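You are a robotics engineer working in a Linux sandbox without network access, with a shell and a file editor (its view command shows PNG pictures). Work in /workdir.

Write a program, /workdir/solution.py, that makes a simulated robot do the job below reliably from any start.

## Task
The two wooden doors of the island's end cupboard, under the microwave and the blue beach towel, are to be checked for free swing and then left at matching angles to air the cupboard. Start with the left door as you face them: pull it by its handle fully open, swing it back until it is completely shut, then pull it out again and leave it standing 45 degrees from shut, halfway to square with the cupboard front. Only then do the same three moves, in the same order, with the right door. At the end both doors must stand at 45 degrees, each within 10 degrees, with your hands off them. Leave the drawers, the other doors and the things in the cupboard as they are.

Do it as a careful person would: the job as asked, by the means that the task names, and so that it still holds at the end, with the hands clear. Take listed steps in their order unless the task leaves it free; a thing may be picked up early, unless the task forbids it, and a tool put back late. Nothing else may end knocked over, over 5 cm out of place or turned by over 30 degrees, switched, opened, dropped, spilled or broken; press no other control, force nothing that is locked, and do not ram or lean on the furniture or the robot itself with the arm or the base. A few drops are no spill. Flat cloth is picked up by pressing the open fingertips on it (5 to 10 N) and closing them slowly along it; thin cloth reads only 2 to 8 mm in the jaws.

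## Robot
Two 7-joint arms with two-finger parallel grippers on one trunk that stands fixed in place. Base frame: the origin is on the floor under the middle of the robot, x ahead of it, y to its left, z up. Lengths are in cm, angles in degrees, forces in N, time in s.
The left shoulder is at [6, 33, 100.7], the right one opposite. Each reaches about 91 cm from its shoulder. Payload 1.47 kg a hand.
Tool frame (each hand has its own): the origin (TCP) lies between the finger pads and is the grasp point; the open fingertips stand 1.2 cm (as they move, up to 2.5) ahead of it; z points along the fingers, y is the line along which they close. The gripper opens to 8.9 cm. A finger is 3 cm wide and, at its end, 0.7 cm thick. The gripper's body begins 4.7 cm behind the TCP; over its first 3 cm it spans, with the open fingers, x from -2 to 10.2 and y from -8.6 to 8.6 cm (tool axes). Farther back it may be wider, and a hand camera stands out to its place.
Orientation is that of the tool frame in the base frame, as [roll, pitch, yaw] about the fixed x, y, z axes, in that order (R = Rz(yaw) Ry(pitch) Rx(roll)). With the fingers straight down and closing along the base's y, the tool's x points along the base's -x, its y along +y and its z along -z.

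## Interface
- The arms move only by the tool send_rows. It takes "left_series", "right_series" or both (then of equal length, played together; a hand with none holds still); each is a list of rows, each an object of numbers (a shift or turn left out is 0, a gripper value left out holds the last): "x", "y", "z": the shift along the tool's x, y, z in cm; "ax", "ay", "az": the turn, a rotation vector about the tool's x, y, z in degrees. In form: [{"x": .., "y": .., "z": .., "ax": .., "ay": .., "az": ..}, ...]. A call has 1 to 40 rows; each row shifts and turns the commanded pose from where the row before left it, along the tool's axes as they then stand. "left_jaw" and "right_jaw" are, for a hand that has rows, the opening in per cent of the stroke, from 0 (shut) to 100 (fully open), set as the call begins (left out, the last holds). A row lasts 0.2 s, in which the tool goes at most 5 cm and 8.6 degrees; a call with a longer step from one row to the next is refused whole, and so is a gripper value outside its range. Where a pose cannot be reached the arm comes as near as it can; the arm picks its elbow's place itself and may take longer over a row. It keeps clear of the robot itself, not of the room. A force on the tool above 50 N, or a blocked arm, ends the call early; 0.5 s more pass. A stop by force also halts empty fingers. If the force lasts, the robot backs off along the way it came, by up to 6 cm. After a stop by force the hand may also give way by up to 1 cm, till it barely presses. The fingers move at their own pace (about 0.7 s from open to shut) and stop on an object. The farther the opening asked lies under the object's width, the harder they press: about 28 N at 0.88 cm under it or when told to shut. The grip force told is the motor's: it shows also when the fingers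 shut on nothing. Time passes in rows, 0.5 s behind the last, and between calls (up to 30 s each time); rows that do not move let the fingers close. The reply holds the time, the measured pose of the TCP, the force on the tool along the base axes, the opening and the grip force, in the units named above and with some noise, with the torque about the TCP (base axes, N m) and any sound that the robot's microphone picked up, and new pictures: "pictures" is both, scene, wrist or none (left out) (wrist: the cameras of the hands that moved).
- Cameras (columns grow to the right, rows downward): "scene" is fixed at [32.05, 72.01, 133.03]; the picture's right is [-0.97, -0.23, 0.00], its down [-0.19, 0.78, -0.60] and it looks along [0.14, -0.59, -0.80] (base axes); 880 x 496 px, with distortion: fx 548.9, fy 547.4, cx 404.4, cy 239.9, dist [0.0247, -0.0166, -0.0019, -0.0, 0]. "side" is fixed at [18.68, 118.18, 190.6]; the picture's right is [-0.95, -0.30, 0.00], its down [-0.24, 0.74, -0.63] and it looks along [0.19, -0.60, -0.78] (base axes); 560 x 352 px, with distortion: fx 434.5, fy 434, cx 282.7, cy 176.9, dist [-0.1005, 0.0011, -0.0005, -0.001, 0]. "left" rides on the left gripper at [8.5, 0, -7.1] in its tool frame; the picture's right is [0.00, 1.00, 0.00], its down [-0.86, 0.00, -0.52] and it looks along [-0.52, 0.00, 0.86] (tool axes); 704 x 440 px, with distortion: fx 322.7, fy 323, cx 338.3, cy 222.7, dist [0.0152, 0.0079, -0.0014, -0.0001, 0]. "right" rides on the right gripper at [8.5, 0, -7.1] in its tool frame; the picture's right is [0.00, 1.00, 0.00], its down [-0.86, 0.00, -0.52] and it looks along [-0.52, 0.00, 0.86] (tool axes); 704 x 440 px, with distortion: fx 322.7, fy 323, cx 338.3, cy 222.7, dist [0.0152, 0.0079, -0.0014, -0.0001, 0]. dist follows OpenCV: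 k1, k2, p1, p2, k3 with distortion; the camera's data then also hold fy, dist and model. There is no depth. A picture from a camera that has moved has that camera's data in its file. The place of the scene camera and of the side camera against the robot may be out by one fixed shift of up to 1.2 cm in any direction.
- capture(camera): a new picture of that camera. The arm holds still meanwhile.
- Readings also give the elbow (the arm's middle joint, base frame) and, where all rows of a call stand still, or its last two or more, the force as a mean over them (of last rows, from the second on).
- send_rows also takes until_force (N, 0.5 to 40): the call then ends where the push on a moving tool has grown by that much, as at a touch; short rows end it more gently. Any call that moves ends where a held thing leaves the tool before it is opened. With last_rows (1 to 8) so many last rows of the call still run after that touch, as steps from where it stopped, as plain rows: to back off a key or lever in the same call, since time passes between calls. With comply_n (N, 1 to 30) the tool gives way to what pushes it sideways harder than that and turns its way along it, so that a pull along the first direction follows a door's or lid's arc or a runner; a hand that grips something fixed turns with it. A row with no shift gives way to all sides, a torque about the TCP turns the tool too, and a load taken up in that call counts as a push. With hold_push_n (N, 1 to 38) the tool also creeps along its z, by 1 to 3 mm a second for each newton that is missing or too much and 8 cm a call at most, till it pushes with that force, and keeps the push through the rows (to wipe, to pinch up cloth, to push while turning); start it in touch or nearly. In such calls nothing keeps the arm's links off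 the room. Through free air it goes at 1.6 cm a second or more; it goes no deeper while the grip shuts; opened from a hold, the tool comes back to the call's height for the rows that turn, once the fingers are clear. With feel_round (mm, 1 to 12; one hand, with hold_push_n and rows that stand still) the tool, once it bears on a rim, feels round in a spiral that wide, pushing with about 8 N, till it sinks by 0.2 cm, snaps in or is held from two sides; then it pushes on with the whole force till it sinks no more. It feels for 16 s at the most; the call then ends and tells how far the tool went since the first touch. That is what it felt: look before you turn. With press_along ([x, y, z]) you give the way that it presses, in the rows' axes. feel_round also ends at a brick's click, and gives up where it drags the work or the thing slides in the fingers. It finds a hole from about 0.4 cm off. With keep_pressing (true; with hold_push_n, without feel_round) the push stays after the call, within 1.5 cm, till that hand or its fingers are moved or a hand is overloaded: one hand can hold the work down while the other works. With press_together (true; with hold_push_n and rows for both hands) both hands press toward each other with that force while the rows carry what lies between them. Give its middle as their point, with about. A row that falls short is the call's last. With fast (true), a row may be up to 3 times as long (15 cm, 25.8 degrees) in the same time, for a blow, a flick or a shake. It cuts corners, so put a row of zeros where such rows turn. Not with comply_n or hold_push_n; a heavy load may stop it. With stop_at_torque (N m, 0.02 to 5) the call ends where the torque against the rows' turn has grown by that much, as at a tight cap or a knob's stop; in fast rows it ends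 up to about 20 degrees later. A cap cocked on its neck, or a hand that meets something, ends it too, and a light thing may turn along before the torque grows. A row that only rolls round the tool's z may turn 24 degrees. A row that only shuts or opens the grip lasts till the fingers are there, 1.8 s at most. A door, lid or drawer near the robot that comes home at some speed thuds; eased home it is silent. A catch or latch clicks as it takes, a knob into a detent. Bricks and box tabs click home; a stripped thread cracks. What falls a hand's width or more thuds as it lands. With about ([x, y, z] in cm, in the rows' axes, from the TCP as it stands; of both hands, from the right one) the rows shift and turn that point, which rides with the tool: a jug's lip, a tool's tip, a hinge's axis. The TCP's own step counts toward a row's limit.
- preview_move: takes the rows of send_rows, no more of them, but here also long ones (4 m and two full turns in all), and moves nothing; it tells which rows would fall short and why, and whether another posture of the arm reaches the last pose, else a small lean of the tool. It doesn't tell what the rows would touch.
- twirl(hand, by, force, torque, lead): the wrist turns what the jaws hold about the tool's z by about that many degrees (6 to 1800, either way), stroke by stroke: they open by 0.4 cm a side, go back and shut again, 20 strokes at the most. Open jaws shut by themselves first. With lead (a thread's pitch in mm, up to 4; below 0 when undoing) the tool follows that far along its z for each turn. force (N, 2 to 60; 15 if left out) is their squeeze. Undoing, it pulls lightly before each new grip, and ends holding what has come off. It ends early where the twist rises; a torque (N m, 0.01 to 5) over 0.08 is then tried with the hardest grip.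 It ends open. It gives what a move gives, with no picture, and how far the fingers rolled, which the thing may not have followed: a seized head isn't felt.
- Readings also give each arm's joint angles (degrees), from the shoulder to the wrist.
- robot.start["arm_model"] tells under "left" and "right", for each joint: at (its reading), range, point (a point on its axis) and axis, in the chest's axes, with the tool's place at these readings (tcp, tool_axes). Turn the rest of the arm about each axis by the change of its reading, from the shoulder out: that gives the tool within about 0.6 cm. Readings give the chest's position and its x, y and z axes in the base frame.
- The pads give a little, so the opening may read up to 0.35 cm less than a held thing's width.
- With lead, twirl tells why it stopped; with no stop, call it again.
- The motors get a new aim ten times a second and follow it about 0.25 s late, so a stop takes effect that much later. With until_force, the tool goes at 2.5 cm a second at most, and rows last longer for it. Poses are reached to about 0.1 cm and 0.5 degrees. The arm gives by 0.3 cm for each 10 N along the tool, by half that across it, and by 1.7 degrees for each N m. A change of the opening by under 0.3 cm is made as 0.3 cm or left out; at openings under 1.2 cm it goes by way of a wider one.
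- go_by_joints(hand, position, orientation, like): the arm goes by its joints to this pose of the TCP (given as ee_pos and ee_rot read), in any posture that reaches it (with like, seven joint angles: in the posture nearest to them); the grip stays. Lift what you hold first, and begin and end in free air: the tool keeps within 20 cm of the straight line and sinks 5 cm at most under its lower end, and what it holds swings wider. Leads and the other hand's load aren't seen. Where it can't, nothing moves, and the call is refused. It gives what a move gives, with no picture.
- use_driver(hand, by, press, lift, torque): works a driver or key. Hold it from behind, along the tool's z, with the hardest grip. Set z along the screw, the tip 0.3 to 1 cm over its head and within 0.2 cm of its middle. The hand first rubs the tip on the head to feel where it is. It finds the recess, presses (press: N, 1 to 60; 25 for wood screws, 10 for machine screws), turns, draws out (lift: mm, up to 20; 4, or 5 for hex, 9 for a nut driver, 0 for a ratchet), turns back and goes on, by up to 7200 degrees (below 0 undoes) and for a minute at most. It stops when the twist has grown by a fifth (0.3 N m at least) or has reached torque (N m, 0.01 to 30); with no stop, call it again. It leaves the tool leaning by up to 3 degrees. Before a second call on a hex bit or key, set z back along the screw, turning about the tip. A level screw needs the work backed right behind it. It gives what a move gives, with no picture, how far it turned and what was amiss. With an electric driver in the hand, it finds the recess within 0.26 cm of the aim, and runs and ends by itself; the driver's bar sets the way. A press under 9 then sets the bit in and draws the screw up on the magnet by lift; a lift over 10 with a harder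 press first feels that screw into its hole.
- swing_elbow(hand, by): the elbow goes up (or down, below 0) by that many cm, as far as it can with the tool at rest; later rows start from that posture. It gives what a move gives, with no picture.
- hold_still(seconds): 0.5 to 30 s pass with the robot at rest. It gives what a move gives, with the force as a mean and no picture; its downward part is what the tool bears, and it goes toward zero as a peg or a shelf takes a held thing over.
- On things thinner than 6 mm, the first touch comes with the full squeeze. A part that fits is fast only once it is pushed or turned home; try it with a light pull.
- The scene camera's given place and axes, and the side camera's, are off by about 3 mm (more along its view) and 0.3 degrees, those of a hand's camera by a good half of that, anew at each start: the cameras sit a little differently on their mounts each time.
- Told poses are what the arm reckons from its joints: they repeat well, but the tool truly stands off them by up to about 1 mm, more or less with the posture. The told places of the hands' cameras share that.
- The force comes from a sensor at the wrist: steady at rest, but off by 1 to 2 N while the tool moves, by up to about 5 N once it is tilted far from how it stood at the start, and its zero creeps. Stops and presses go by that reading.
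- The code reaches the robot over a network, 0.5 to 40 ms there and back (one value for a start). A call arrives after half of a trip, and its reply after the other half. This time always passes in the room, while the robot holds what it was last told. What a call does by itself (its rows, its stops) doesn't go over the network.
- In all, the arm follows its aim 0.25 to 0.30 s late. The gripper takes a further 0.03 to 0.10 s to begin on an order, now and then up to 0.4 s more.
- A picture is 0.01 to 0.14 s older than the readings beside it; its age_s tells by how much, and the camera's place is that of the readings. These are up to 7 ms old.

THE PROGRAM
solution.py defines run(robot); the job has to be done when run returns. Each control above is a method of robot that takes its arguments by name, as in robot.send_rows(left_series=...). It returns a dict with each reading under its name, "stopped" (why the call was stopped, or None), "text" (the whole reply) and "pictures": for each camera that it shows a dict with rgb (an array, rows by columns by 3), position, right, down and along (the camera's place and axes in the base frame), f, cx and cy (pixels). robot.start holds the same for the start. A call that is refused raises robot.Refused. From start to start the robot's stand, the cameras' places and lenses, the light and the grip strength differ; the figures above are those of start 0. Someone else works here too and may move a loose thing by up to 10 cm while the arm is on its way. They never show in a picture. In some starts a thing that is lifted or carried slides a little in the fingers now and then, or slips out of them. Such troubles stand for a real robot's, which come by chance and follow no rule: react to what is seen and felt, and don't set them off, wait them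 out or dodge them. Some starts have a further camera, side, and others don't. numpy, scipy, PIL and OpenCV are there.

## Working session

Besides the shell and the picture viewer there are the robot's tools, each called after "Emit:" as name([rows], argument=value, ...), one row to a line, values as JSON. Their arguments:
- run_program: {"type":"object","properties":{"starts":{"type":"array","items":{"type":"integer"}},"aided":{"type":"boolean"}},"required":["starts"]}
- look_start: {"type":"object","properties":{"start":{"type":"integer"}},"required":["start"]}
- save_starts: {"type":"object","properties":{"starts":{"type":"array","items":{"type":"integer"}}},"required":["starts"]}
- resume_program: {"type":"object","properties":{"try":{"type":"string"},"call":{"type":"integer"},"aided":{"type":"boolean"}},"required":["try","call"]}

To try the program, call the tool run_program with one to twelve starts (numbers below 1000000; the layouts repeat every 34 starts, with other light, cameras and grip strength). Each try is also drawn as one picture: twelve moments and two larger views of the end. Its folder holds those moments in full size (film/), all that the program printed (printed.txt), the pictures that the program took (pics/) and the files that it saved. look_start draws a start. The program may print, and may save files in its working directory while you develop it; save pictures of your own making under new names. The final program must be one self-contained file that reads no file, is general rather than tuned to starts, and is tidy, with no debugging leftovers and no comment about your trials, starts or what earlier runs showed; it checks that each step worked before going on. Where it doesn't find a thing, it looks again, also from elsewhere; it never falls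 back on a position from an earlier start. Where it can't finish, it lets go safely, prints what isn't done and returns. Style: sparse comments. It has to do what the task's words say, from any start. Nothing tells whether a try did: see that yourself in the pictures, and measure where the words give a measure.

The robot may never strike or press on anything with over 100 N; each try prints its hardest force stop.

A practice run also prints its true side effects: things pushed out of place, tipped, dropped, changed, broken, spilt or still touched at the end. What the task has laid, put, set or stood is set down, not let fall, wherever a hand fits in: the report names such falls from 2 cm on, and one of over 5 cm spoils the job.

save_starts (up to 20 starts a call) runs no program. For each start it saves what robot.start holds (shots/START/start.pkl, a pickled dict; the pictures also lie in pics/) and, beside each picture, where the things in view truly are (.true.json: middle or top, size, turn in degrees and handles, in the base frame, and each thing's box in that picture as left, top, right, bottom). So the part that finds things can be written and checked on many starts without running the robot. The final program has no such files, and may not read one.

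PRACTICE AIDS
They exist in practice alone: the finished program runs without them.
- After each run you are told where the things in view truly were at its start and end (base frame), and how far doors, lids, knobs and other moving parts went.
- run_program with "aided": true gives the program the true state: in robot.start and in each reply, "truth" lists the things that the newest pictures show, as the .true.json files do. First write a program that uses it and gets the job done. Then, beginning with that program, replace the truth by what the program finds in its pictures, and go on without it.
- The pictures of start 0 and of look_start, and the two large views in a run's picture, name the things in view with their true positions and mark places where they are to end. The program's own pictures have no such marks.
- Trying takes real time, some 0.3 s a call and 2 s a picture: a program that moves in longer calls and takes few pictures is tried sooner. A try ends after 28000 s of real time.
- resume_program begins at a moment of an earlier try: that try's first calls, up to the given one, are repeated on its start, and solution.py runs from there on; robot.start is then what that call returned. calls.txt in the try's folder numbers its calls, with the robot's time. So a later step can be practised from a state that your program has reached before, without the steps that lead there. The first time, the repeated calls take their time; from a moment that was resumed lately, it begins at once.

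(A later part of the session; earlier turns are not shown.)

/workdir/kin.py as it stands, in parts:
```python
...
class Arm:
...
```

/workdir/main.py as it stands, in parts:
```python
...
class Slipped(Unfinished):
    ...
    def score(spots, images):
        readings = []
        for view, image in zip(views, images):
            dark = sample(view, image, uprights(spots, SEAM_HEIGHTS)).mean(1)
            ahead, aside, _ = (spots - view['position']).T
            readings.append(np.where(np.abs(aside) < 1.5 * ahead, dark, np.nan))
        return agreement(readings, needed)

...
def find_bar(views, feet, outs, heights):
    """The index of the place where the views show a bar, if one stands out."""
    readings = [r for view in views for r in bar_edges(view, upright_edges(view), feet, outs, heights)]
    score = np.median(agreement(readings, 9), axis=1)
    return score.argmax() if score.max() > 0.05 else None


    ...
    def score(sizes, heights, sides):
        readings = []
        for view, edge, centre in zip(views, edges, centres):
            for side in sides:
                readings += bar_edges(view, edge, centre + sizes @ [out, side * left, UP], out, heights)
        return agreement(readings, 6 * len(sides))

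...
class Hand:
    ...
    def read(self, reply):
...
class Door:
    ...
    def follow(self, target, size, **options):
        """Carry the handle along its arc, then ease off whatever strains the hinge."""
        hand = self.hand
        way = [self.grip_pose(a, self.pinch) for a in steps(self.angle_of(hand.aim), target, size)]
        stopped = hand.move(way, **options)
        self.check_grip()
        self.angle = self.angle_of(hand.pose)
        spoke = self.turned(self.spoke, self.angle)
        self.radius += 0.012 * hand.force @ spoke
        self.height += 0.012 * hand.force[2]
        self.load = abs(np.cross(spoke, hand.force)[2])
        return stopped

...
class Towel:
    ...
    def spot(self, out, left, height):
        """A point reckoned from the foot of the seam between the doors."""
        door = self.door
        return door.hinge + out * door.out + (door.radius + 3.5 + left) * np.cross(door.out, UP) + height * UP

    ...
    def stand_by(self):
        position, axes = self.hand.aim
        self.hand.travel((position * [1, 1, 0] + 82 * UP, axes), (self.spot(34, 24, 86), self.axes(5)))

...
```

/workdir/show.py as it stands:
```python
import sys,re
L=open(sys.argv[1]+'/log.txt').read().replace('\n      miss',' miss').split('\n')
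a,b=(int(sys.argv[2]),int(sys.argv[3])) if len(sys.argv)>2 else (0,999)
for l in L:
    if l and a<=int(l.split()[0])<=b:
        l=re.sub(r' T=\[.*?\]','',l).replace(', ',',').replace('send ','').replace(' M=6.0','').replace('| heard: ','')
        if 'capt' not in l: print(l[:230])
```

```bash
cd /workdir && python show.py runs/015_start39 43 200 | cut -c1-150 | awk '$2=="l"'; python show.py runs/015_start34 70 78 | cut -c1-200
```

```text
43 l n=5  t=77 p=[52.0,8.9,60.8] F=[-0.8,-0.7,2.1] gap=1.49/8.88 q=[-16,64,26,120,138,50,-20] L=31.3 R=0.0 miss [-0.03,-0.06,0.14] turn [-0.2,-0.6,0.1
44 l n=5  t=78 p=[45.3,15.2,60.7] F=[-1.9,-0.7,4.8] gap=1.39/8.88 q=[-23,60,20,130,120,54,-18] L=45.1 R=0.0 miss [-0.05,-0.06,0.08] turn [-0.0,-0.4,0.
45 l n=1 [45] t=80 p=[45.3,15.2,60.7] F=[0.1,0.0,-0.1] gap=3.96/8.88 q=[-23,60,20,131,120,54,-18] L=45.2 R=0.0
46 l n=6  t=81 p=[40.5,22.9,64.8] F=[-0.2,0.0,-0.3] gap=3.96/8.88 q=[-32,48,14,143,107,57,-14] L=45.2 R=0.0 miss [-0.11,-0.01,-0.1] turn [0.1,0.1,0.1]
47 l n=1  t=82 p=[40.1,23.7,65.3] F=[-0.3,-0.3,0.1] gap=3.96/8.88 q=[-33,47,13,144,105,58,-13] L=45.2 R=0.0 miss [-0.03,0.05,-0.0] turn [0.1,0.0,0.1]
49 l n=2  t=83 p=[43.2,26.4,65.4] F=[0.0,0.0,-0.3] gap=3.96/8.88 q=[-33,47,12,139,101,58,-7] L=45.2 R=0.0 miss [0.03,0.08,0.02] turn [0.1,0.1,0.0]
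51 l n=2  t=84 p=[46.2,28.9,65.3] F=[-0.2,0.0,-0.3] gap=3.96/8.88 q=[-33,48,10,134,96,58,-1] L=45.2 R=0.0 miss [-0.05,-0.0,-0.0] turn [0.1,0.1,0.0]
53 l n=18  t=88 p=[41.2,21.5,85.9] F=[-0.4,-0.5,0.2] gap=3.96/8.88 q=[-32,9,13,166,110,81,-86] L=45.2 R=0.0 miss [-0.14,-0.03,-0.06] turn [-0.0,-0.3,-
62 l n=1 [100] t=106 p=[41.2,21.5,86.0] F=[-0.1,-0.4,-0.1] gap=8.88/1.45 q=[-32,9,13,166,110,81,-86] L=45.2 R=40.5
63 l n=6  t=108 p=[43.4,4.4,92.0] F=[-0.2,-0.2,-0.1] gap=8.88/1.45 q=[-9,-5,34,159,146,62,-74] L=45.2 R=40.5 tw=[86.6,0.1,89.5][54.2,-22.3,67.5] miss 
65 l n=4  t=111 p=[43.3,4.2,81.1] F=[-0.2,-0.2,0.0] gap=8.88/1.45 q=[-11,35,26,152,136,83,-103] L=45.2 R=40.5 tw=[86.6,0.1,89.5][54.2,-22.3,67.5] miss
67 l n=1 [100] t=111 p=[43.3,4.2,81.1] F=[-0.1,-0.3,-0.1] gap=8.88/1.45 q=[-11,35,26,152,136,83,-103] L=45.2 R=40.6 tw=[86.6,0.1,89.5][54.2,-22.3,67.5
68 l n=2  t=112 p=[44.2,0.1,82.9] F=[0.1,-0.7,-0.2] gap=8.88/1.45 q=[-6,32,32,151,152,81,-114] L=45.2 R=40.6 tw=[86.6,0.1,89.5][54.2,-22.3,67.5] miss 
69 l n=6  t=114 p=[49.4,-6.2,82.9] F=[-0.5,-0.2,0.1] gap=8.88/1.45 q=[0,39,33,136,157,73,-114] L=45.2 R=40.6 tw=[86.6,0.1,89.5][54.2,-22.3,67.5] miss 
70 l n=1 [0] t=116 p=[49.4,-6.1,83.0] F=[-0.2,-0.3,0.1] gap=0.43/1.45 q=[0,39,32,136,157,73,-114] L=45.2 R=40.6 tw=[86.6,0.1,89.5][53.2,-21.7,68.9]
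71 l n=5  t=117 p=[46.8,-4.8,92.4] F=[0.1,-0.5,-0.5] gap=0.43/1.45 q=[-6,15,43,146,165,65,-94] L=45.2 R=40.6 tw=[86.3,0.1,90.1][52.3,-22.0,69.4] miss 
72 l n=1 [0] t=118 p=[46.8,-4.8,92.4] F=[0.1,-0.4,-0.6] gap=0.43/1.45 q=[-6,15,43,146,164,65,-94] L=45.2 R=40.6 tw=[86.3,0.1,90.0][52.2,-22.0,69.4]
91 l n=12  t=159 p=[61.2,-1.6,78.9] F=[-0.4,-0.8,-0.5] gap=0.43/1.39 q=[-2,43,30,112,146,35,-91] L=45.2 R=45.8 tw=[87.8,0.3,89.1][45.9,-20.6,84.0] mis
92 l n=1 [60] t=160 p=[61.3,-1.5,78.9] F=[-0.1,-0.2,-0.1] gap=5.31/1.39 q=[-2,43,29,112,146,35,-91] L=45.2 R=45.8 tw=[87.8,0.3,89.0][46.1,-20.4,84.0]
93 l n=12  t=164 p=[45.3,13.6,86.9] F=[-0.1,-0.3,-0.1] gap=5.31/1.39 q=[-23,4,29,161,133,68,-80] L=45.2 R=45.8 miss [0.01,0.04,0.01] turn [0.1,-0.1,0.
94 l n=5  t=166 p=[39.2,1.6,92.0] F=[-0.3,-0.3,-0.1] gap=5.31/1.39 q=[-6,-11,43,163,158,61,-74] L=45.2 R=45.8 miss [0.06,0.07,-0.01] turn [0.2,-0.2,0.
96 l n=4  t=167 p=[39.2,1.5,81.0] F=[0.0,-0.5,0.4] gap=5.31/1.39 q=[-10,36,31,156,142,85,-109] L=45.2 R=45.8 miss [0.01,-0.04,0.03] turn [0.3,-0.2,0.1
106 l n=19  t=177 p=[40.3,23.7,82.0] F=[-0.1,-0.1,0.0] gap=5.31/4.03 q=[-28,2,13,163,100,61,17] L=45.2 R=45.8 miss [0.04,0.07,-0.03] turn [0.0,-0.1,0.
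107 l n=5  t=179 p=[40.2,23.6,65.2] F=[0.0,0.0,0.1] gap=5.31/4.03 q=[-29,46,10,144,107,60,-13] L=45.2 R=45.8 miss [-0.0,-0.0,-0.11] turn [-0.1,-0.1,0.
109 l n=2  t=180 p=[43.3,26.3,65.3] F=[0.0,-0.1,0.0] gap=5.31/4.03 q=[-29,46,8,139,102,60,-7] L=45.2 R=45.8 miss [0.03,0.04,-0.01] turn [0.0,-0.0,0.2]
111 l n=2  t=181 p=[46.3,28.8,65.3] F=[0.0,-0.1,0.0] gap=5.31/4.03 q=[-29,47,7,133,97,60,-1] L=45.2 R=45.8 miss [-0.01,-0.05,-0.03] turn [-0.0,0.0,-0.
70 l n=1 [0] t=117 p=[54.3,3.8,82.4] F=[-1.1,1.7,4.3] gap=0.32/1.41 q=[-15,39,31,135,139,70,-108] L=45.3 R=40.1 tw=[91.5,10.1,89.5][58.9,-12.0,68.0]
71 l n=5  t=118 p=[51.8,5.1,91.8] F=[-0.7,1.4,3.2] gap=0.32/1.41 q=[-22,15,39,146,143,67,-85] L=45.3 R=40.1 tw=[91.3,10.1,90.0][59.2,-11.5,68.3] miss [0.01,0.0,-0.09] turn [0.1,-0.2,-0.2]
72 l n=1 [0] t=119 p=[51.8,5.1,91.8] F=[-0.8,1.5,3.1] gap=0.32/1.41 q=[-21,15,39,146,143,67,-85] L=45.3 R=40.1 tw=[91.3,10.1,90.0][58.5,-12.0,68.3]
73 r n=5  t=121 p=[47.8,-14.0,60.3] F=[3.9,-4.2,1.5] gap=1.36/0.32 q=[-8,58,10,126,120,59,-8] L=45.3 R=51.9 tw=[91.0,9.9,90.2][51.2,-14.5,73.4] miss [0.32,-0.2,0.09] turn [0.0,-0.4,-0.5]
74 r n=5  t=122 p=[44.2,-21.1,60.3] F=[5.5,-3.6,-0.8] gap=1.25/0.32 q=[-13,57,2,128,103,64,-6] L=45.3 R=64.0 tw=[90.9,9.8,90.4][44.7,-19.2,81.3] miss [0.3,-0.22,0.02] turn [-0.3,-0.2,-0.5]
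75 r n=4  t=124 p=[42.2,-28.6,60.3] F=[7.4,-1.9,-1.2] gap=1.2/0.32 q=[-18,58,-6,124,84,70,-2] L=45.3 R=75.6 tw=[91.3,10.1,90.0][52.9,-16.1,70.3] miss [0.34,0.06,0.0] turn [-0.0,-0.2,-0.1]
76 r n=5  t=126 p=[41.8,-36.2,60.3] F=[9.0,1.2,-1.1] gap=1.25/0.32 q=[-22,61,-12,113,69,77,3] L=45.3 R=87.2 tw=[91.3,10.1,90.0][54.9,-14.2,69.0] miss [0.2,0.31,0.0] turn [0.0,0.2,1.0]
77 r n=40 [8] t=133 p=[43.1,-44.6,60.3] F=[-1.0,0.4,-1.1] gap=1.31/0.32 q=[-27,70,-16,92,56,89,8] STOP row 33c L=45.3 R=99.9 tw=[91.3,10.1,89.9][55.2,-14.0,68.8] miss [-1.03,3.48,-0.02] turn [0.7,0.3,
78 r n=35 [10.107443534808203] t=134 p=[43.0,-44.6,60.3] F=[0.6,0.8,-1.0] gap=1.31/0.32 q=[-27,70,-16,92,56,89,8] STOP row 5 c L=45.3 R=99.9 tw=[91.3,10.1,89.9][55.2,-14.0,68.8] miss [-2.8,7.37,-0.05]
```

View /workdir/runs/015_start39/film.png

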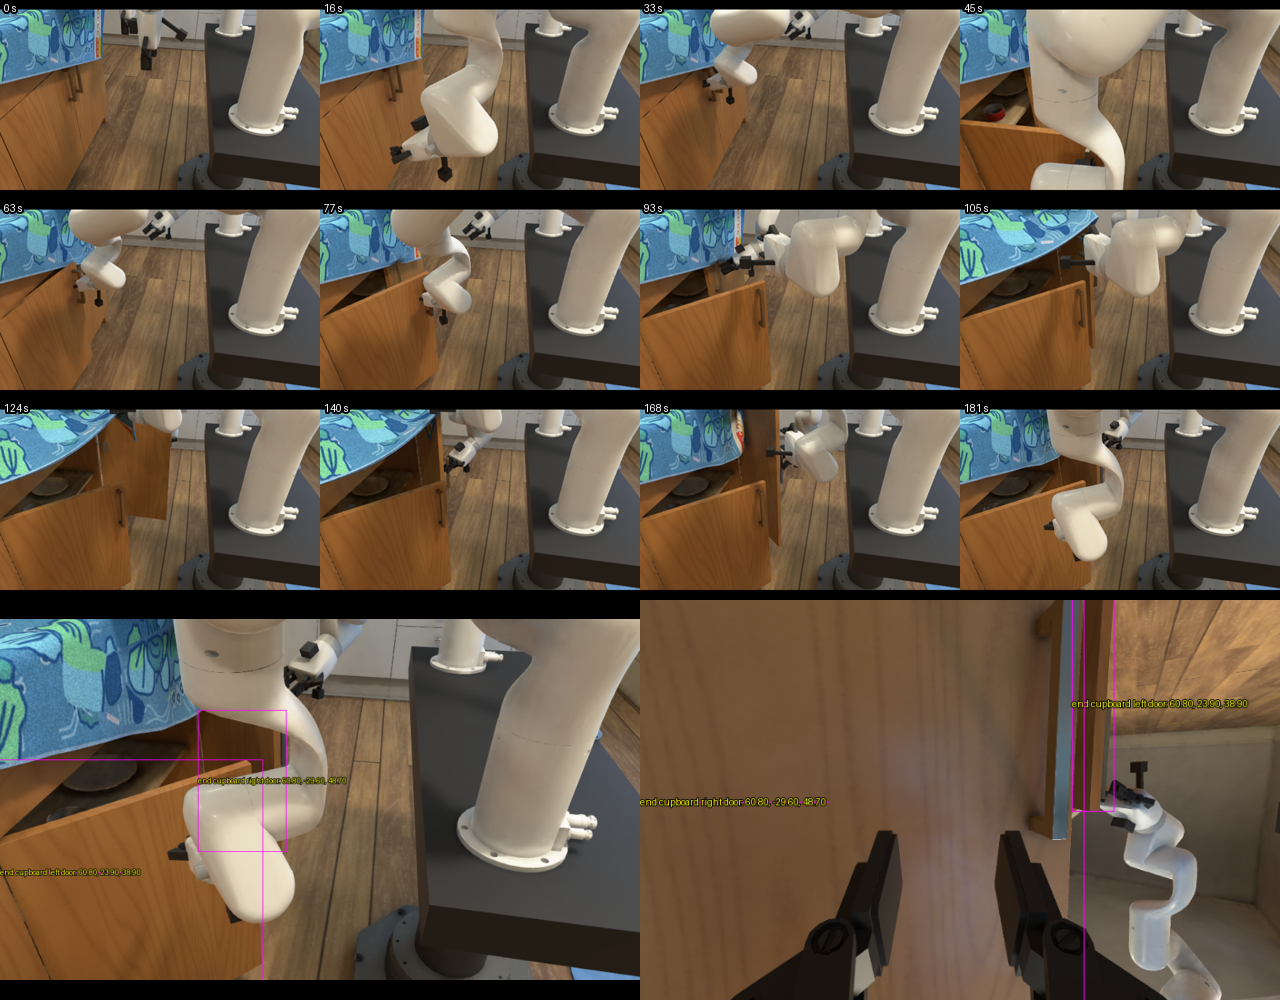

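```bash
cd /workdir && python - <<'EOF'
from kin import *
print(Arm('left').rng.tolist())
s=open('main.py').read()
s=s.replace("return score.argmax() if score.max() > 0.05 else None","return score.argmax() if score.max() > max(0.1, 4.5 * np.median(score)) else None")
s=s.replace("self.radius += 0.012 * hand.force @ spoke","self.radius += 0.02 * hand.force @ spoke")
s=s.replace("self.spot(34, 24, 86)","self.spot(31, 24, 85)")
open('main.py','w').write(s)
EOF
cat main.py devwrap.py > solution.py
```

```text
[[-175.0, 175.0], [-116.0, 118.0], [-175.0, 175.0], [-3.0, 181.0], [-175.0, 175.0], [-95.0, 178.0], [-175.0, 175.0]]
```

Emit:
run_program(starts=[100,101,102,103,104,106,107,110,115,116,122,129])

```text
start 100: the program ran to its end; ended at 195 s after 125 calls; force stops 0; side effects: none; picture: runs/016_start100/film.png
truly, at the start (base frame, cm): end cupboard left door middle [80.9, 23.3, 38.9], turned to 0.0 degrees (shut 0.0, open 100.0); end cupboard right door middle [80.9, -18.9, 48.7], turned to 0.0 degrees (shut 0.0, open 100.0); microwave door middle [67.0, -18.0, 107.5], turned to 6.0 degrees (shut 0.0, open 100.0)
truly, at the end (base frame, cm): end cupboard left door middle [65.7, 29.0, 38.9], turned to 45.7 degrees (shut 0.0, open 100.0); end cupboard right door middle [78.6, -18.9, 48.7], turned to 6.4 degrees (shut 0.0, open 100.0); microwave door middle [67.0, -18.0, 107.5], turned to 6.0 degrees (shut 0.0, open 100.0)
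truly, parts that move: end cupboard left door turns from 0 (shut) to 100 (open) degrees: 0 at the start, 0 to 100 on the way, 45.7 at the end; end cupboard right door turns from 0 (shut) to 100 (open) degrees: 0 at the start, 0 to 100 on the way, 6.4 at the end; microwave door turns from 0 (shut) to 100 (open) degrees: 6 at the start, 6 to 6 on the way, 6 at the end; end left drawer slides from 0 (shut) to 420 (open) mm: 0 at the start, 0 to 0 on the way, 0 at the end
bar [50.41 19.61] score 0.252 far 0.109 med 0.030
hem [53.5 -0.5 82.2]
bar [76.69 -1.56] score 0.158 far 0.111 med 0.032
Trying again: the handle of the right door is not in the fingers.
bar [74.84 -1.82] score 0.182 far 0.091 med 0.032
Trying again: the handle of the right door is not in the fingers.
bar [72.98 -2.  ] score 0.176 far 0.091 med 0.032
Stopped: the handle of the right door is not in the fingers. Not done: pull the right door out again, let the towel down, leave the right door ajar, bring the left hand back, check the left door again.

start 101: the program ran to its end; ended at 187 s after 111 calls; force stops 0; side effects: none; picture: runs/016_start101/film.png
truly, at the start (base frame, cm): end cupboard left door middle [80.9, 23.3, 38.9], turned to 0.0 degrees (shut 0.0, open 100.0); end cupboard right door middle [80.9, -18.9, 48.7], turned to 0.0 degrees (shut 0.0, open 100.0); microwave door middle [67.0, -18.0, 107.5], turned to 6.0 degrees (shut 0.0, open 100.0); glass turntable plate middle [92.4, -18.8, 98.0], turned -90.0 degrees; microwave middle [93.1, -23.6, 106.7], turned -90.0 degrees
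truly, at the end (base frame, cm): end cupboard left door middle [65.7, 29.0, 38.9], turned to 45.5 degrees (shut 0.0, open 100.0); end cupboard right door middle [65.7, -24.6, 48.7], turned to 46.0 degrees (shut 0.0, open 100.0)
truly, parts that move: end cupboard left door turns from 0 (shut) to 100 (open) degrees: 0 at the start, 0 to 99.9 on the way, 45.5 at the end; end cupboard right door turns from 0 (shut) to 100 (open) degrees: 0 at the start, 0 to 100 on the way, 46 at the end; microwave door turns from 0 (shut) to 100 (open) degrees: 6 at the start, 6 to 6 on the way, 6 at the end; end left drawer slides from 0 (shut) to 420 (open) mm: 0 at the start, 0 to 0 on the way, 0 at the end
bar [50.26 19.82] score 0.203 far 0.086 med 0.028
hem [52.9 -0.8 83. ]
hem None
bar [ 50.63 -15.11] score 0.192 far 0.102 med 0.031
bar [50.26 19.82] score 0.211 far 0.099 med 0.030
Done: the left door stands at 46 degrees, the right one at 45.

start 102: the program ran to its end; ended at 179 s after 111 calls; force stops 0; side effects: none; picture: runs/016_start102/film.png
truly, at the start (base frame, cm): end cupboard left door middle [80.9, 28.3, 38.9], turned to 0.0 degrees (shut 0.0, open 100.0); end cupboard right door middle [80.9, -13.9, 48.7], turned to 0.0 degrees (shut 0.0, open 100.0); microwave door middle [67.0, -13.0, 107.5], turned to 6.0 degrees (shut 0.0, open 100.0)
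truly, at the end (base frame, cm): end cupboard left door middle [65.7, 34.0, 38.9], turned to 45.7 degrees (shut 0.0, open 100.0); end cupboard right door middle [66.4, -19.0, 48.7], turned to 43.4 degrees (shut 0.0, open 100.0); door release button middle [68.8, -45.2, 97.5], slid to -0.0 (shut 0.0, open 0.6)
truly, parts that move: end cupboard left door turns from 0 (shut) to 100 (open) degrees: 0 at the start, 0 to 99.9 on the way, 45.7 at the end; end cupboard right door turns from 0 (shut) to 100 (open) degrees: 0 at the start, 0 to 100 on the way, 43.4 at the end; microwave door turns from 0 (shut) to 100 (open) degrees: 6 at the start, 6 to 6 on the way, 6 at the end; door release button slides from 0 (shut) to 6 (open) mm: -0 at the start, -0 to -0 on the way, -0 at the end; end left drawer slides from 0 (shut) to 420 (open) mm: 0 at the start, 0 to 0 on the way, 0 at the end
bar [50.42 24.67] score 0.264 far 0.105 med 0.031
hem [53.2  4.6 82.5]
hem None
bar [51.64 -8.6 ] score 0.251 far 0.128 med 0.036
bar [50.42 24.67] score 0.272 far 0.114 med 0.033
Done: the left door stands at 46 degrees, the right one at 43.

start 103: the program ran to its end; ended at 187 s after 111 calls; force stops 0; side effects: none; picture: runs/016_start103/film.png
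truly, at the start (base frame, cm): end cupboard left door middle [75.9, 23.3, 38.9], turned to 0.0 degrees (shut 0.0, open 100.0); end cupboard right door middle [75.9, -18.9, 48.7], turned to 0.0 degrees (shut 0.0, open 100.0); microwave door middle [62.0, -18.0, 107.5], turned to 6.0 degrees (shut 0.0, open 100.0); end left drawer middle [93.8, 23.4, 75.2], slid to 0.0 (shut 0.0, open 42.0); glass turntable plate middle [87.4, -18.8, 98.0], turned -90.0 degrees; beach towel middle [89.3, 5.2, 87.8], its own corners [[70.9, 63.7, 87.1], [70.9, -29.0, 55.2], [104.8, -45.6, 83.6], [136.6, 39.6, 91.8]], 70% lying open; microwave middle [88.1, -23.6, 106.7], turned -90.0 degrees
truly, at the end (base frame, cm): end cupboard left door middle [60.6, 29.1, 38.9], turned to 45.9 degrees (shut 0.0, open 100.0); end cupboard right door middle [60.8, -24.6, 48.7], turned to 45.9 degrees (shut 0.0, open 100.0)
truly, parts that move: end cupboard left door turns from 0 (shut) to 100 (open) degrees: 0 at the start, 0 to 100 on the way, 45.9 at the end; end cupboard right door turns from 0 (shut) to 100 (open) degrees: 0 at the start, 0 to 100 on the way, 45.9 at the end; microwave door turns from 0 (shut) to 100 (open) degrees: 6 at the start, 6 to 6 on the way, 6 at the end; end left drawer slides from 0 (shut) to 420 (open) mm: 0 at the start, 0 to 0 on the way, 0 at the end; centre cupboard right door turns from 0 (shut) to 100 (open) degrees: 0 at the start, 0 to 0 on the way, 0 at the end
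bar [45.5  19.98] score 0.239 far 0.106 med 0.031
hem [48.2 -0.1 83.2]
hem None
bar [ 45.44 -15.43] score 0.227 far 0.100 med 0.030
bar [45.5  19.98] score 0.240 far 0.101 med 0.033
Done: the left door stands at 46 degrees, the right one at 46.

start 104: the program ran to its end; ended at 180 s after 111 calls; force stops 0; side effects: none; picture: runs/016_start104/film.png
truly, at the start (base frame, cm): end cupboard left door middle [80.9, 23.3, 38.9], turned to 0.0 degrees (shut 0.0, open 100.0); end cupboard right door middle [80.9, -18.9, 48.7], turned to 0.0 degrees (shut 0.0, open 100.0); microwave door middle [67.0, -18.0, 107.5], turned to 6.0 degrees (shut 0.0, open 100.0)
truly, at the end (base frame, cm): end cupboard left door middle [65.7, 29.0, 38.9], turned to 45.5 degrees (shut 0.0, open 100.0); end cupboard right door middle [65.8, -24.5, 48.7], turned to 45.8 degrees (shut 0.0, open 100.0)
truly, parts that move: end cupboard left door turns from 0 (shut) to 100 (open) degrees: 0 at the start, 0 to 100 on the way, 45.5 at the end; end cupboard right door turns from 0 (shut) to 100 (open) degrees: 0 at the start, 0 to 99.9 on the way, 45.8 at the end; microwave door turns from 0 (shut) to 100 (open) degrees: 6 at the start, 6 to 6 on the way, 6 at the end; door release button slides from 0 (shut) to 6 (open) mm: -0 at the start, -0 to -0 on the way, -0 at the end; end left drawer slides from 0 (shut) to 420 (open) mm: 0 at the start, 0 to 0 on the way, 0 at the end
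bar [50.56 19.73] score 0.221 far 0.088 med 0.029
hem [53.3 -0.4 82.9]
hem None
bar [ 50.48 -15.23] score 0.240 far 0.098 med 0.030
bar [50.7  19.41] score 0.219 far 0.095 med 0.030
Done: the left door stands at 45 degrees, the right one at 46.

start 106: the program ran to its end; ended at 186 s after 111 calls; force stops 0; side effects: none; picture: runs/016_start106/film.png
truly, at the start (base frame, cm): end cupboard left door middle [75.9, 23.3, 38.9], turned to 0.0 degrees (shut 0.0, open 100.0); end cupboard right door middle [75.9, -18.8, 48.7], turned to 0.0 degrees (shut 0.0, open 100.0); microwave door middle [62.0, -18.0, 107.5], turned to 6.0 degrees (shut 0.0, open 100.0); end left drawer middle [93.8, 23.4, 75.2], slid to 0.0 (shut 0.0, open 42.0); beach towel middle [89.3, 5.2, 87.8], its own corners [[70.8, 63.7, 87.1], [70.9, -29.0, 55.2], [104.8, -45.6, 83.6], [136.5, 39.7, 91.8]], 70% lying open; turntable drive middle [87.4, -18.8, 96.8], turned to 0.0 degrees (shut 0.0, open 360.0); glass turntable plate middle [87.4, -18.8, 98.0], turned -90.0 degrees
truly, at the end (base frame, cm): end cupboard left door middle [60.6, 29.1, 38.9], turned to 45.7 degrees (shut 0.0, open 100.0); end cupboard right door middle [61.2, -24.1, 48.7], turned to 44.2 degrees (shut 0.0, open 100.0)
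truly, parts that move: end cupboard left door turns from 0 (shut) to 100 (open) degrees: 0 at the start, 0 to 100 on the way, 45.7 at the end; end cupboard right door turns from 0 (shut) to 100 (open) degrees: 0 at the start, 0 to 100 on the way, 44.2 at the end; microwave door turns from 0 (shut) to 100 (open) degrees: 6 at the start, 6 to 6 on the way, 6 at the end; end left drawer slides from 0 (shut) to 420 (open) mm: 0 at the start, 0 to 0 on the way, 0 at the end; turntable drive turns from 0 (shut) to 360 (open) degrees: 0 at the start, 0 to 0 on the way, 0 at the end; centre cupboard right door turns from 0 (shut) to 100 (open) degrees: 0 at the start, 0 to 0 on the way, 0 at the end
bar [45.51 19.66] score 0.252 far 0.112 med 0.035
hem [48.6 -0.7 82.9]
hem None
bar [ 46.37 -14.35] score 0.286 far 0.130 med 0.034
bar [45.42 19.93] score 0.270 far 0.104 med 0.038
Done: the left door stands at 46 degrees, the right one at 44.

start 107: the program ran to its end; ended at 190 s after 111 calls; force stops 0; side effects: none; picture: runs/016_start107/film.png
truly, at the start (base frame, cm): end cupboard left door middle [75.9, 18.3, 38.9], turned to 0.0 degrees (shut 0.0, open 100.0); end cupboard right door middle [75.9, -23.9, 48.7], turned to 0.0 degrees (shut 0.0, open 100.0); microwave door middle [62.0, -23.0, 107.5], turned to 6.0 degrees (shut 0.0, open 100.0); beach towel middle [89.3, 0.2, 87.8], its own corners [[70.9, 58.7, 87.1], [70.9, -34.0, 55.2], [104.8, -50.6, 83.6], [136.6, 34.6, 91.8]], 70% lying open
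truly, at the end (base frame, cm): end cupboard left door middle [60.8, 24.0, 38.9], turned to 45.4 degrees (shut 0.0, open 100.0); end cupboard right door middle [61.2, -29.1, 48.7], turned to 44.1 degrees (shut 0.0, open 100.0)
truly, parts that move: end cupboard left door turns from 0 (shut) to 100 (open) degrees: 0 at the start, 0 to 100 on the way, 45.4 at the end; end cupboard right door turns from 0 (shut) to 100 (open) degrees: 0 at the start, 0 to 100 on the way, 44.1 at the end; microwave door turns from 0 (shut) to 100 (open) degrees: 6 at the start, 6 to 6 on the way, 6 at the end; centre cupboard right door turns from 0 (shut) to 100 (open) degrees: 0 at the start, 0 to 0 on the way, 0 at the end; end left drawer slides from 0 (shut) to 420 (open) mm: 0 at the start, 0 to 0 on the way, 0 at the end; door release button slides from 0 (shut) to 6 (open) mm: -0 at the start, -0 to -0 on the way, -0 at the end
bar [45.38 14.94] score 0.235 far 0.097 med 0.029
hem [48.4 -5.3 82.4]
hem None
bar [ 46.46 -18.83] score 0.301 far 0.120 med 0.037
bar [45.48 14.67] score 0.254 far 0.119 med 0.030
Done: the left door stands at 45 degrees, the right one at 43.

start 110: the program ran to its end; ended at 181 s after 111 calls; force stops 0; side effects: none; picture: runs/016_start110/film.png
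truly, at the start (base frame, cm): end cupboard left door middle [75.9, 18.3, 38.9], turned to 0.0 degrees (shut 0.0, open 100.0); end cupboard right door middle [75.9, -23.9, 48.7], turned to 0.0 degrees (shut 0.0, open 100.0); microwave door middle [62.0, -23.0, 107.5], turned to 6.0 degrees (shut 0.0, open 100.0); end left drawer middle [93.8, 18.4, 75.2], slid to 0.0 (shut 0.0, open 42.0); turntable drive middle [87.4, -23.8, 96.8], turned to 0.0 degrees (shut 0.0, open 360.0); glass turntable plate middle [87.4, -23.8, 98.0], turned -90.0 degrees; beach towel middle [89.3, 0.2, 87.8], its own corners [[70.9, 58.7, 87.1], [70.9, -34.0, 55.2], [104.8, -50.6, 83.6], [136.6, 34.6, 91.8]], 70% lying open
truly, at the end (base frame, cm): end cupboard left door middle [60.7, 24.0, 38.9], turned to 45.5 degrees (shut 0.0, open 100.0); end cupboard right door middle [60.7, -29.6, 48.7], turned to 46.1 degrees (shut 0.0, open 100.0)
truly, parts that move: end cupboard left door turns from 0 (shut) to 100 (open) degrees: 0 at the start, 0 to 100 on the way, 45.5 at the end; end cupboard right door turns from 0 (shut) to 100 (open) degrees: 0 at the start, 0 to 99.9 on the way, 46.1 at the end; microwave door turns from 0 (shut) to 100 (open) degrees: 6 at the start, 6 to 6 on the way, 6 at the end; end left drawer slides from 0 (shut) to 420 (open) mm: 0 at the start, 0 to 0 on the way, 0 at the end; turntable drive turns from 0 (shut) to 360 (open) degrees: 0 at the start, 0 to 0 on the way, 0 at the end; centre cupboard right door turns from 0 (shut) to 100 (open) degrees: 0 at the start, 0 to 0 on the way, 0 at the end; door release button slides from 0 (shut) to 6 (open) mm: -0 at the start, -0 to -0 on the way, -0 at the end
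bar [45.28 14.72] score 0.217 far 0.082 med 0.030
hem [47.8 -5.3 82.9]
hem None
bar [ 45.43 -20.36] score 0.223 far 0.123 med 0.032
bar [45.27 14.89] score 0.208 far 0.104 med 0.031
Done: the left door stands at 46 degrees, the right one at 45.

start 115: the program ran to its end; ended at 188 s after 111 calls; force stops 0; side effects: none; picture: runs/016_start115/film.png
truly, at the start (base frame, cm): end cupboard left door middle [75.9, 23.3, 38.9], turned to 0.0 degrees (shut 0.0, open 100.0); end cupboard right door middle [75.9, -18.9, 48.7], turned to 0.0 degrees (shut 0.0, open 100.0); microwave door middle [62.0, -18.0, 107.5], turned to 6.0 degrees (shut 0.0, open 100.0); end left drawer middle [93.8, 23.4, 75.2], slid to 0.0 (shut 0.0, open 42.0); door release button middle [63.8, -50.2, 97.5], slid to -0.0 (shut 0.0, open 0.6); turntable drive middle [87.4, -18.8, 96.8], turned to 0.0 degrees (shut 0.0, open 360.0); glass turntable plate middle [87.4, -18.8, 98.0], turned -90.0 degrees; stop key middle [63.8, -47.9, 101.8], slid to -0.0 (shut 0.0, open 0.1); ten seconds key middle [63.8, -47.9, 103.3], slid to -0.0 (shut 0.0, open 0.1); number seven key middle [63.8, -48.0, 104.4], slid to -0.0 (shut 0.0, open 0.1)
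truly, at the end (base frame, cm): end cupboard left door middle [60.6, 29.1, 38.9], turned to 46.0 degrees (shut 0.0, open 100.0); end cupboard right door middle [61.2, -24.2, 48.7], turned to 44.3 degrees (shut 0.0, open 100.0); door release button middle [63.8, -50.2, 97.5], slid to -0.0 (shut 0.0, open 0.6); stop key middle [63.8, -47.9, 101.8], slid to -0.0 (shut 0.0, open 0.1)
truly, parts that move: end cupboard left door turns from 0 (shut) to 100 (open) degrees: 0 at the start, 0 to 100 on the way, 46 at the end; end cupboard right door turns from 0 (shut) to 100 (open) degrees: 0 at the start, 0 to 100 on the way, 44.3 at the end; microwave door turns from 0 (shut) to 100 (open) degrees: 6 at the start, 6 to 6 on the way, 6 at the end; end left drawer slides from 0 (shut) to 420 (open) mm: 0 at the start, 0 to 0 on the way, 0 at the end; door release button slides from 0 (shut) to 6 (open) mm: -0 at the start, -0 to -0 on the way, -0 at the end; turntable drive turns from 0 (shut) to 360 (open) degrees: 0 at the start, 0 to 0 on the way, 0 at the end; stop key slides from 0 (shut) to 1 (open) mm: -0 at the start, -0 to -0 on the way, -0 at the end; ten seconds key slides from 0 (shut) to 1 (open) mm: -0 at the start, -0 to -0 on the way, -0 at the end
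bar [45.48 19.83] score 0.247 far 0.083 med 0.030
hem [48.3 -0.4 82.8]
hem None
bar [ 46.29 -14.77] score 0.217 far 0.108 med 0.032
bar [45.44 19.89] score 0.257 far 0.123 med 0.032
Done: the left door stands at 46 degrees, the right one at 44.

start 116: the program ran to its end; ended at 180 s after 111 calls; force stops 0; side effects: none; picture: runs/016_start116/film.png
truly, at the start (base frame, cm): end cupboard left door middle [75.9, 18.3, 38.9], turned to 0.0 degrees (shut 0.0, open 100.0); end cupboard right door middle [75.9, -23.9, 48.7], turned to 0.0 degrees (shut 0.0, open 100.0); end left drawer middle [93.8, 18.4, 75.2], slid to 0.0 (shut 0.0, open 42.0); microwave door middle [62.0, -23.0, 107.5], turned to 6.0 degrees (shut 0.0, open 100.0); beach towel middle [89.3, 0.2, 87.8], its own corners [[70.9, 58.7, 87.1], [70.9, -34.0, 55.2], [104.8, -50.6, 83.6], [136.6, 34.6, 91.8]], 70% lying open
truly, at the end (base frame, cm): end cupboard left door middle [60.8, 23.9, 38.9], turned to 45.3 degrees (shut 0.0, open 100.0); end cupboard right door middle [60.7, -29.7, 48.7], turned to 46.3 degrees (shut 0.0, open 100.0)
truly, parts that move: end cupboard left door turns from 0 (shut) to 100 (open) degrees: 0 at the start, 0 to 100 on the way, 45.3 at the end; end cupboard right door turns from 0 (shut) to 100 (open) degrees: 0 at the start, 0 to 99.8 on the way, 46.3 at the end; end left drawer slides from 0 (shut) to 420 (open) mm: 0 at the start, 0 to 0 on the way, 0 at the end; microwave door turns from 0 (shut) to 100 (open) degrees: 6 at the start, 6 to 6 on the way, 6 at the end; centre cupboard right door turns from 0 (shut) to 100 (open) degrees: 0 at the start, 0 to 0 on the way, 0 at the end; door release button slides from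 0 (shut) to 6 (open) mm: -0 at the start, -0 to -0 on the way, -0 at the end
bar [45.28 14.89] score 0.250 far 0.099 med 0.031
hem [48.2 -5.8 82.9]
hem None
bar [ 45.51 -20.23] score 0.219 far 0.114 med 0.035
bar [45.42 14.57] score 0.247 far 0.105 med 0.033
Done: the left door stands at 45 degrees, the right one at 45.

start 122: the program ran to its end; ended at 184 s after 112 calls; force stops 0; side effects: none; picture: runs/016_start122/film.png
truly, at the start (base frame, cm): end cupboard left door middle [80.9, 23.3, 38.9], turned to 0.0 degrees (shut 0.0, open 100.0); end cupboard right door middle [80.9, -18.9, 48.7], turned to 0.0 degrees (shut 0.0, open 100.0); microwave door middle [67.0, -18.0, 107.5], turned to 6.0 degrees (shut 0.0, open 100.0); glass turntable plate middle [92.4, -18.8, 98.0], turned -90.0 degrees; beach towel middle [94.3, 5.2, 87.8], its own corners [[75.9, 63.7, 87.1], [75.9, -29.0, 55.2], [109.8, -45.6, 83.6], [141.6, 39.6, 91.8]], 70% lying open; microwave middle [93.1, -23.6, 106.7], turned -90.0 degrees
truly, at the end (base frame, cm): end cupboard left door middle [65.6, 29.1, 38.9], turned to 45.9 degrees (shut 0.0, open 100.0); end cupboard right door middle [65.7, -24.6, 48.7], turned to 46.0 degrees (shut 0.0, open 100.0)
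truly, parts that move: end cupboard left door turns from 0 (shut) to 100 (open) degrees: 0 at the start, 0 to 99.9 on the way, 45.9 at the end; end cupboard right door turns from 0 (shut) to 100 (open) degrees: 0 at the start, 0 to 99.9 on the way, 46 at the end; microwave door turns from 0 (shut) to 100 (open) degrees: 6 at the start, 6 to 6 on the way, 6 at the end; door release button slides from 0 (shut) to 6 (open) mm: -0 at the start, -0 to -0 on the way, -0 at the end; end left drawer slides from 0 (shut) to 420 (open) mm: 0 at the start, 0 to 0 on the way, 0 at the end
bar [50.49 19.76] score 0.266 far 0.090 med 0.029
hem [53.2 -0.1 83. ]
hem None
bar [ 50.77 -14.75] score 0.225 far 0.109 med 0.032
bar [50.54 19.54] score 0.261 far 0.108 med 0.032
Done: the left door stands at 45 degrees, the right one at 45.

start 129: the program ran to its end; ended at 182 s after 111 calls; force stops 0; side effects: none; picture: runs/016_start129/film.png
truly, at the start (base frame, cm): end cupboard left door middle [80.9, 23.3, 38.9], turned to 0.0 degrees (shut 0.0, open 100.0); end cupboard right door middle [80.9, -18.9, 48.7], turned to 0.0 degrees (shut 0.0, open 100.0); microwave door middle [67.0, -18.0, 107.5], turned to 6.0 degrees (shut 0.0, open 100.0)
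truly, at the end (base frame, cm): end cupboard left door middle [65.7, 29.0, 38.9], turned to 45.6 degrees (shut 0.0, open 100.0); end cupboard right door middle [65.8, -24.5, 48.7], turned to 45.8 degrees (shut 0.0, open 100.0)
truly, parts that move: end cupboard left door turns from 0 (shut) to 100 (open) degrees: 0 at the start, 0 to 100 on the way, 45.6 at the end; end cupboard right door turns from 0 (shut) to 100 (open) degrees: 0 at the start, 0 to 100 on the way, 45.8 at the end; microwave door turns from 0 (shut) to 100 (open) degrees: 6 at the start, 6 to 6 on the way, 6 at the end; door release button slides from 0 (shut) to 6 (open) mm: -0 at the start, -0 to -0 on the way, -0 at the end; end left drawer slides from 0 (shut) to 420 (open) mm: 0 at the start, 0 to 0 on the way, 0 at the end
bar [50.61 19.87] score 0.230 far 0.087 med 0.030
hem [53.3 -0.3 83.1]
hem None
bar [ 50.5  -15.28] score 0.221 far 0.101 med 0.032
bar [50.65 19.82] score 0.230 far 0.096 med 0.032
Done: the left door stands at 46 degrees, the right one at 46.
```

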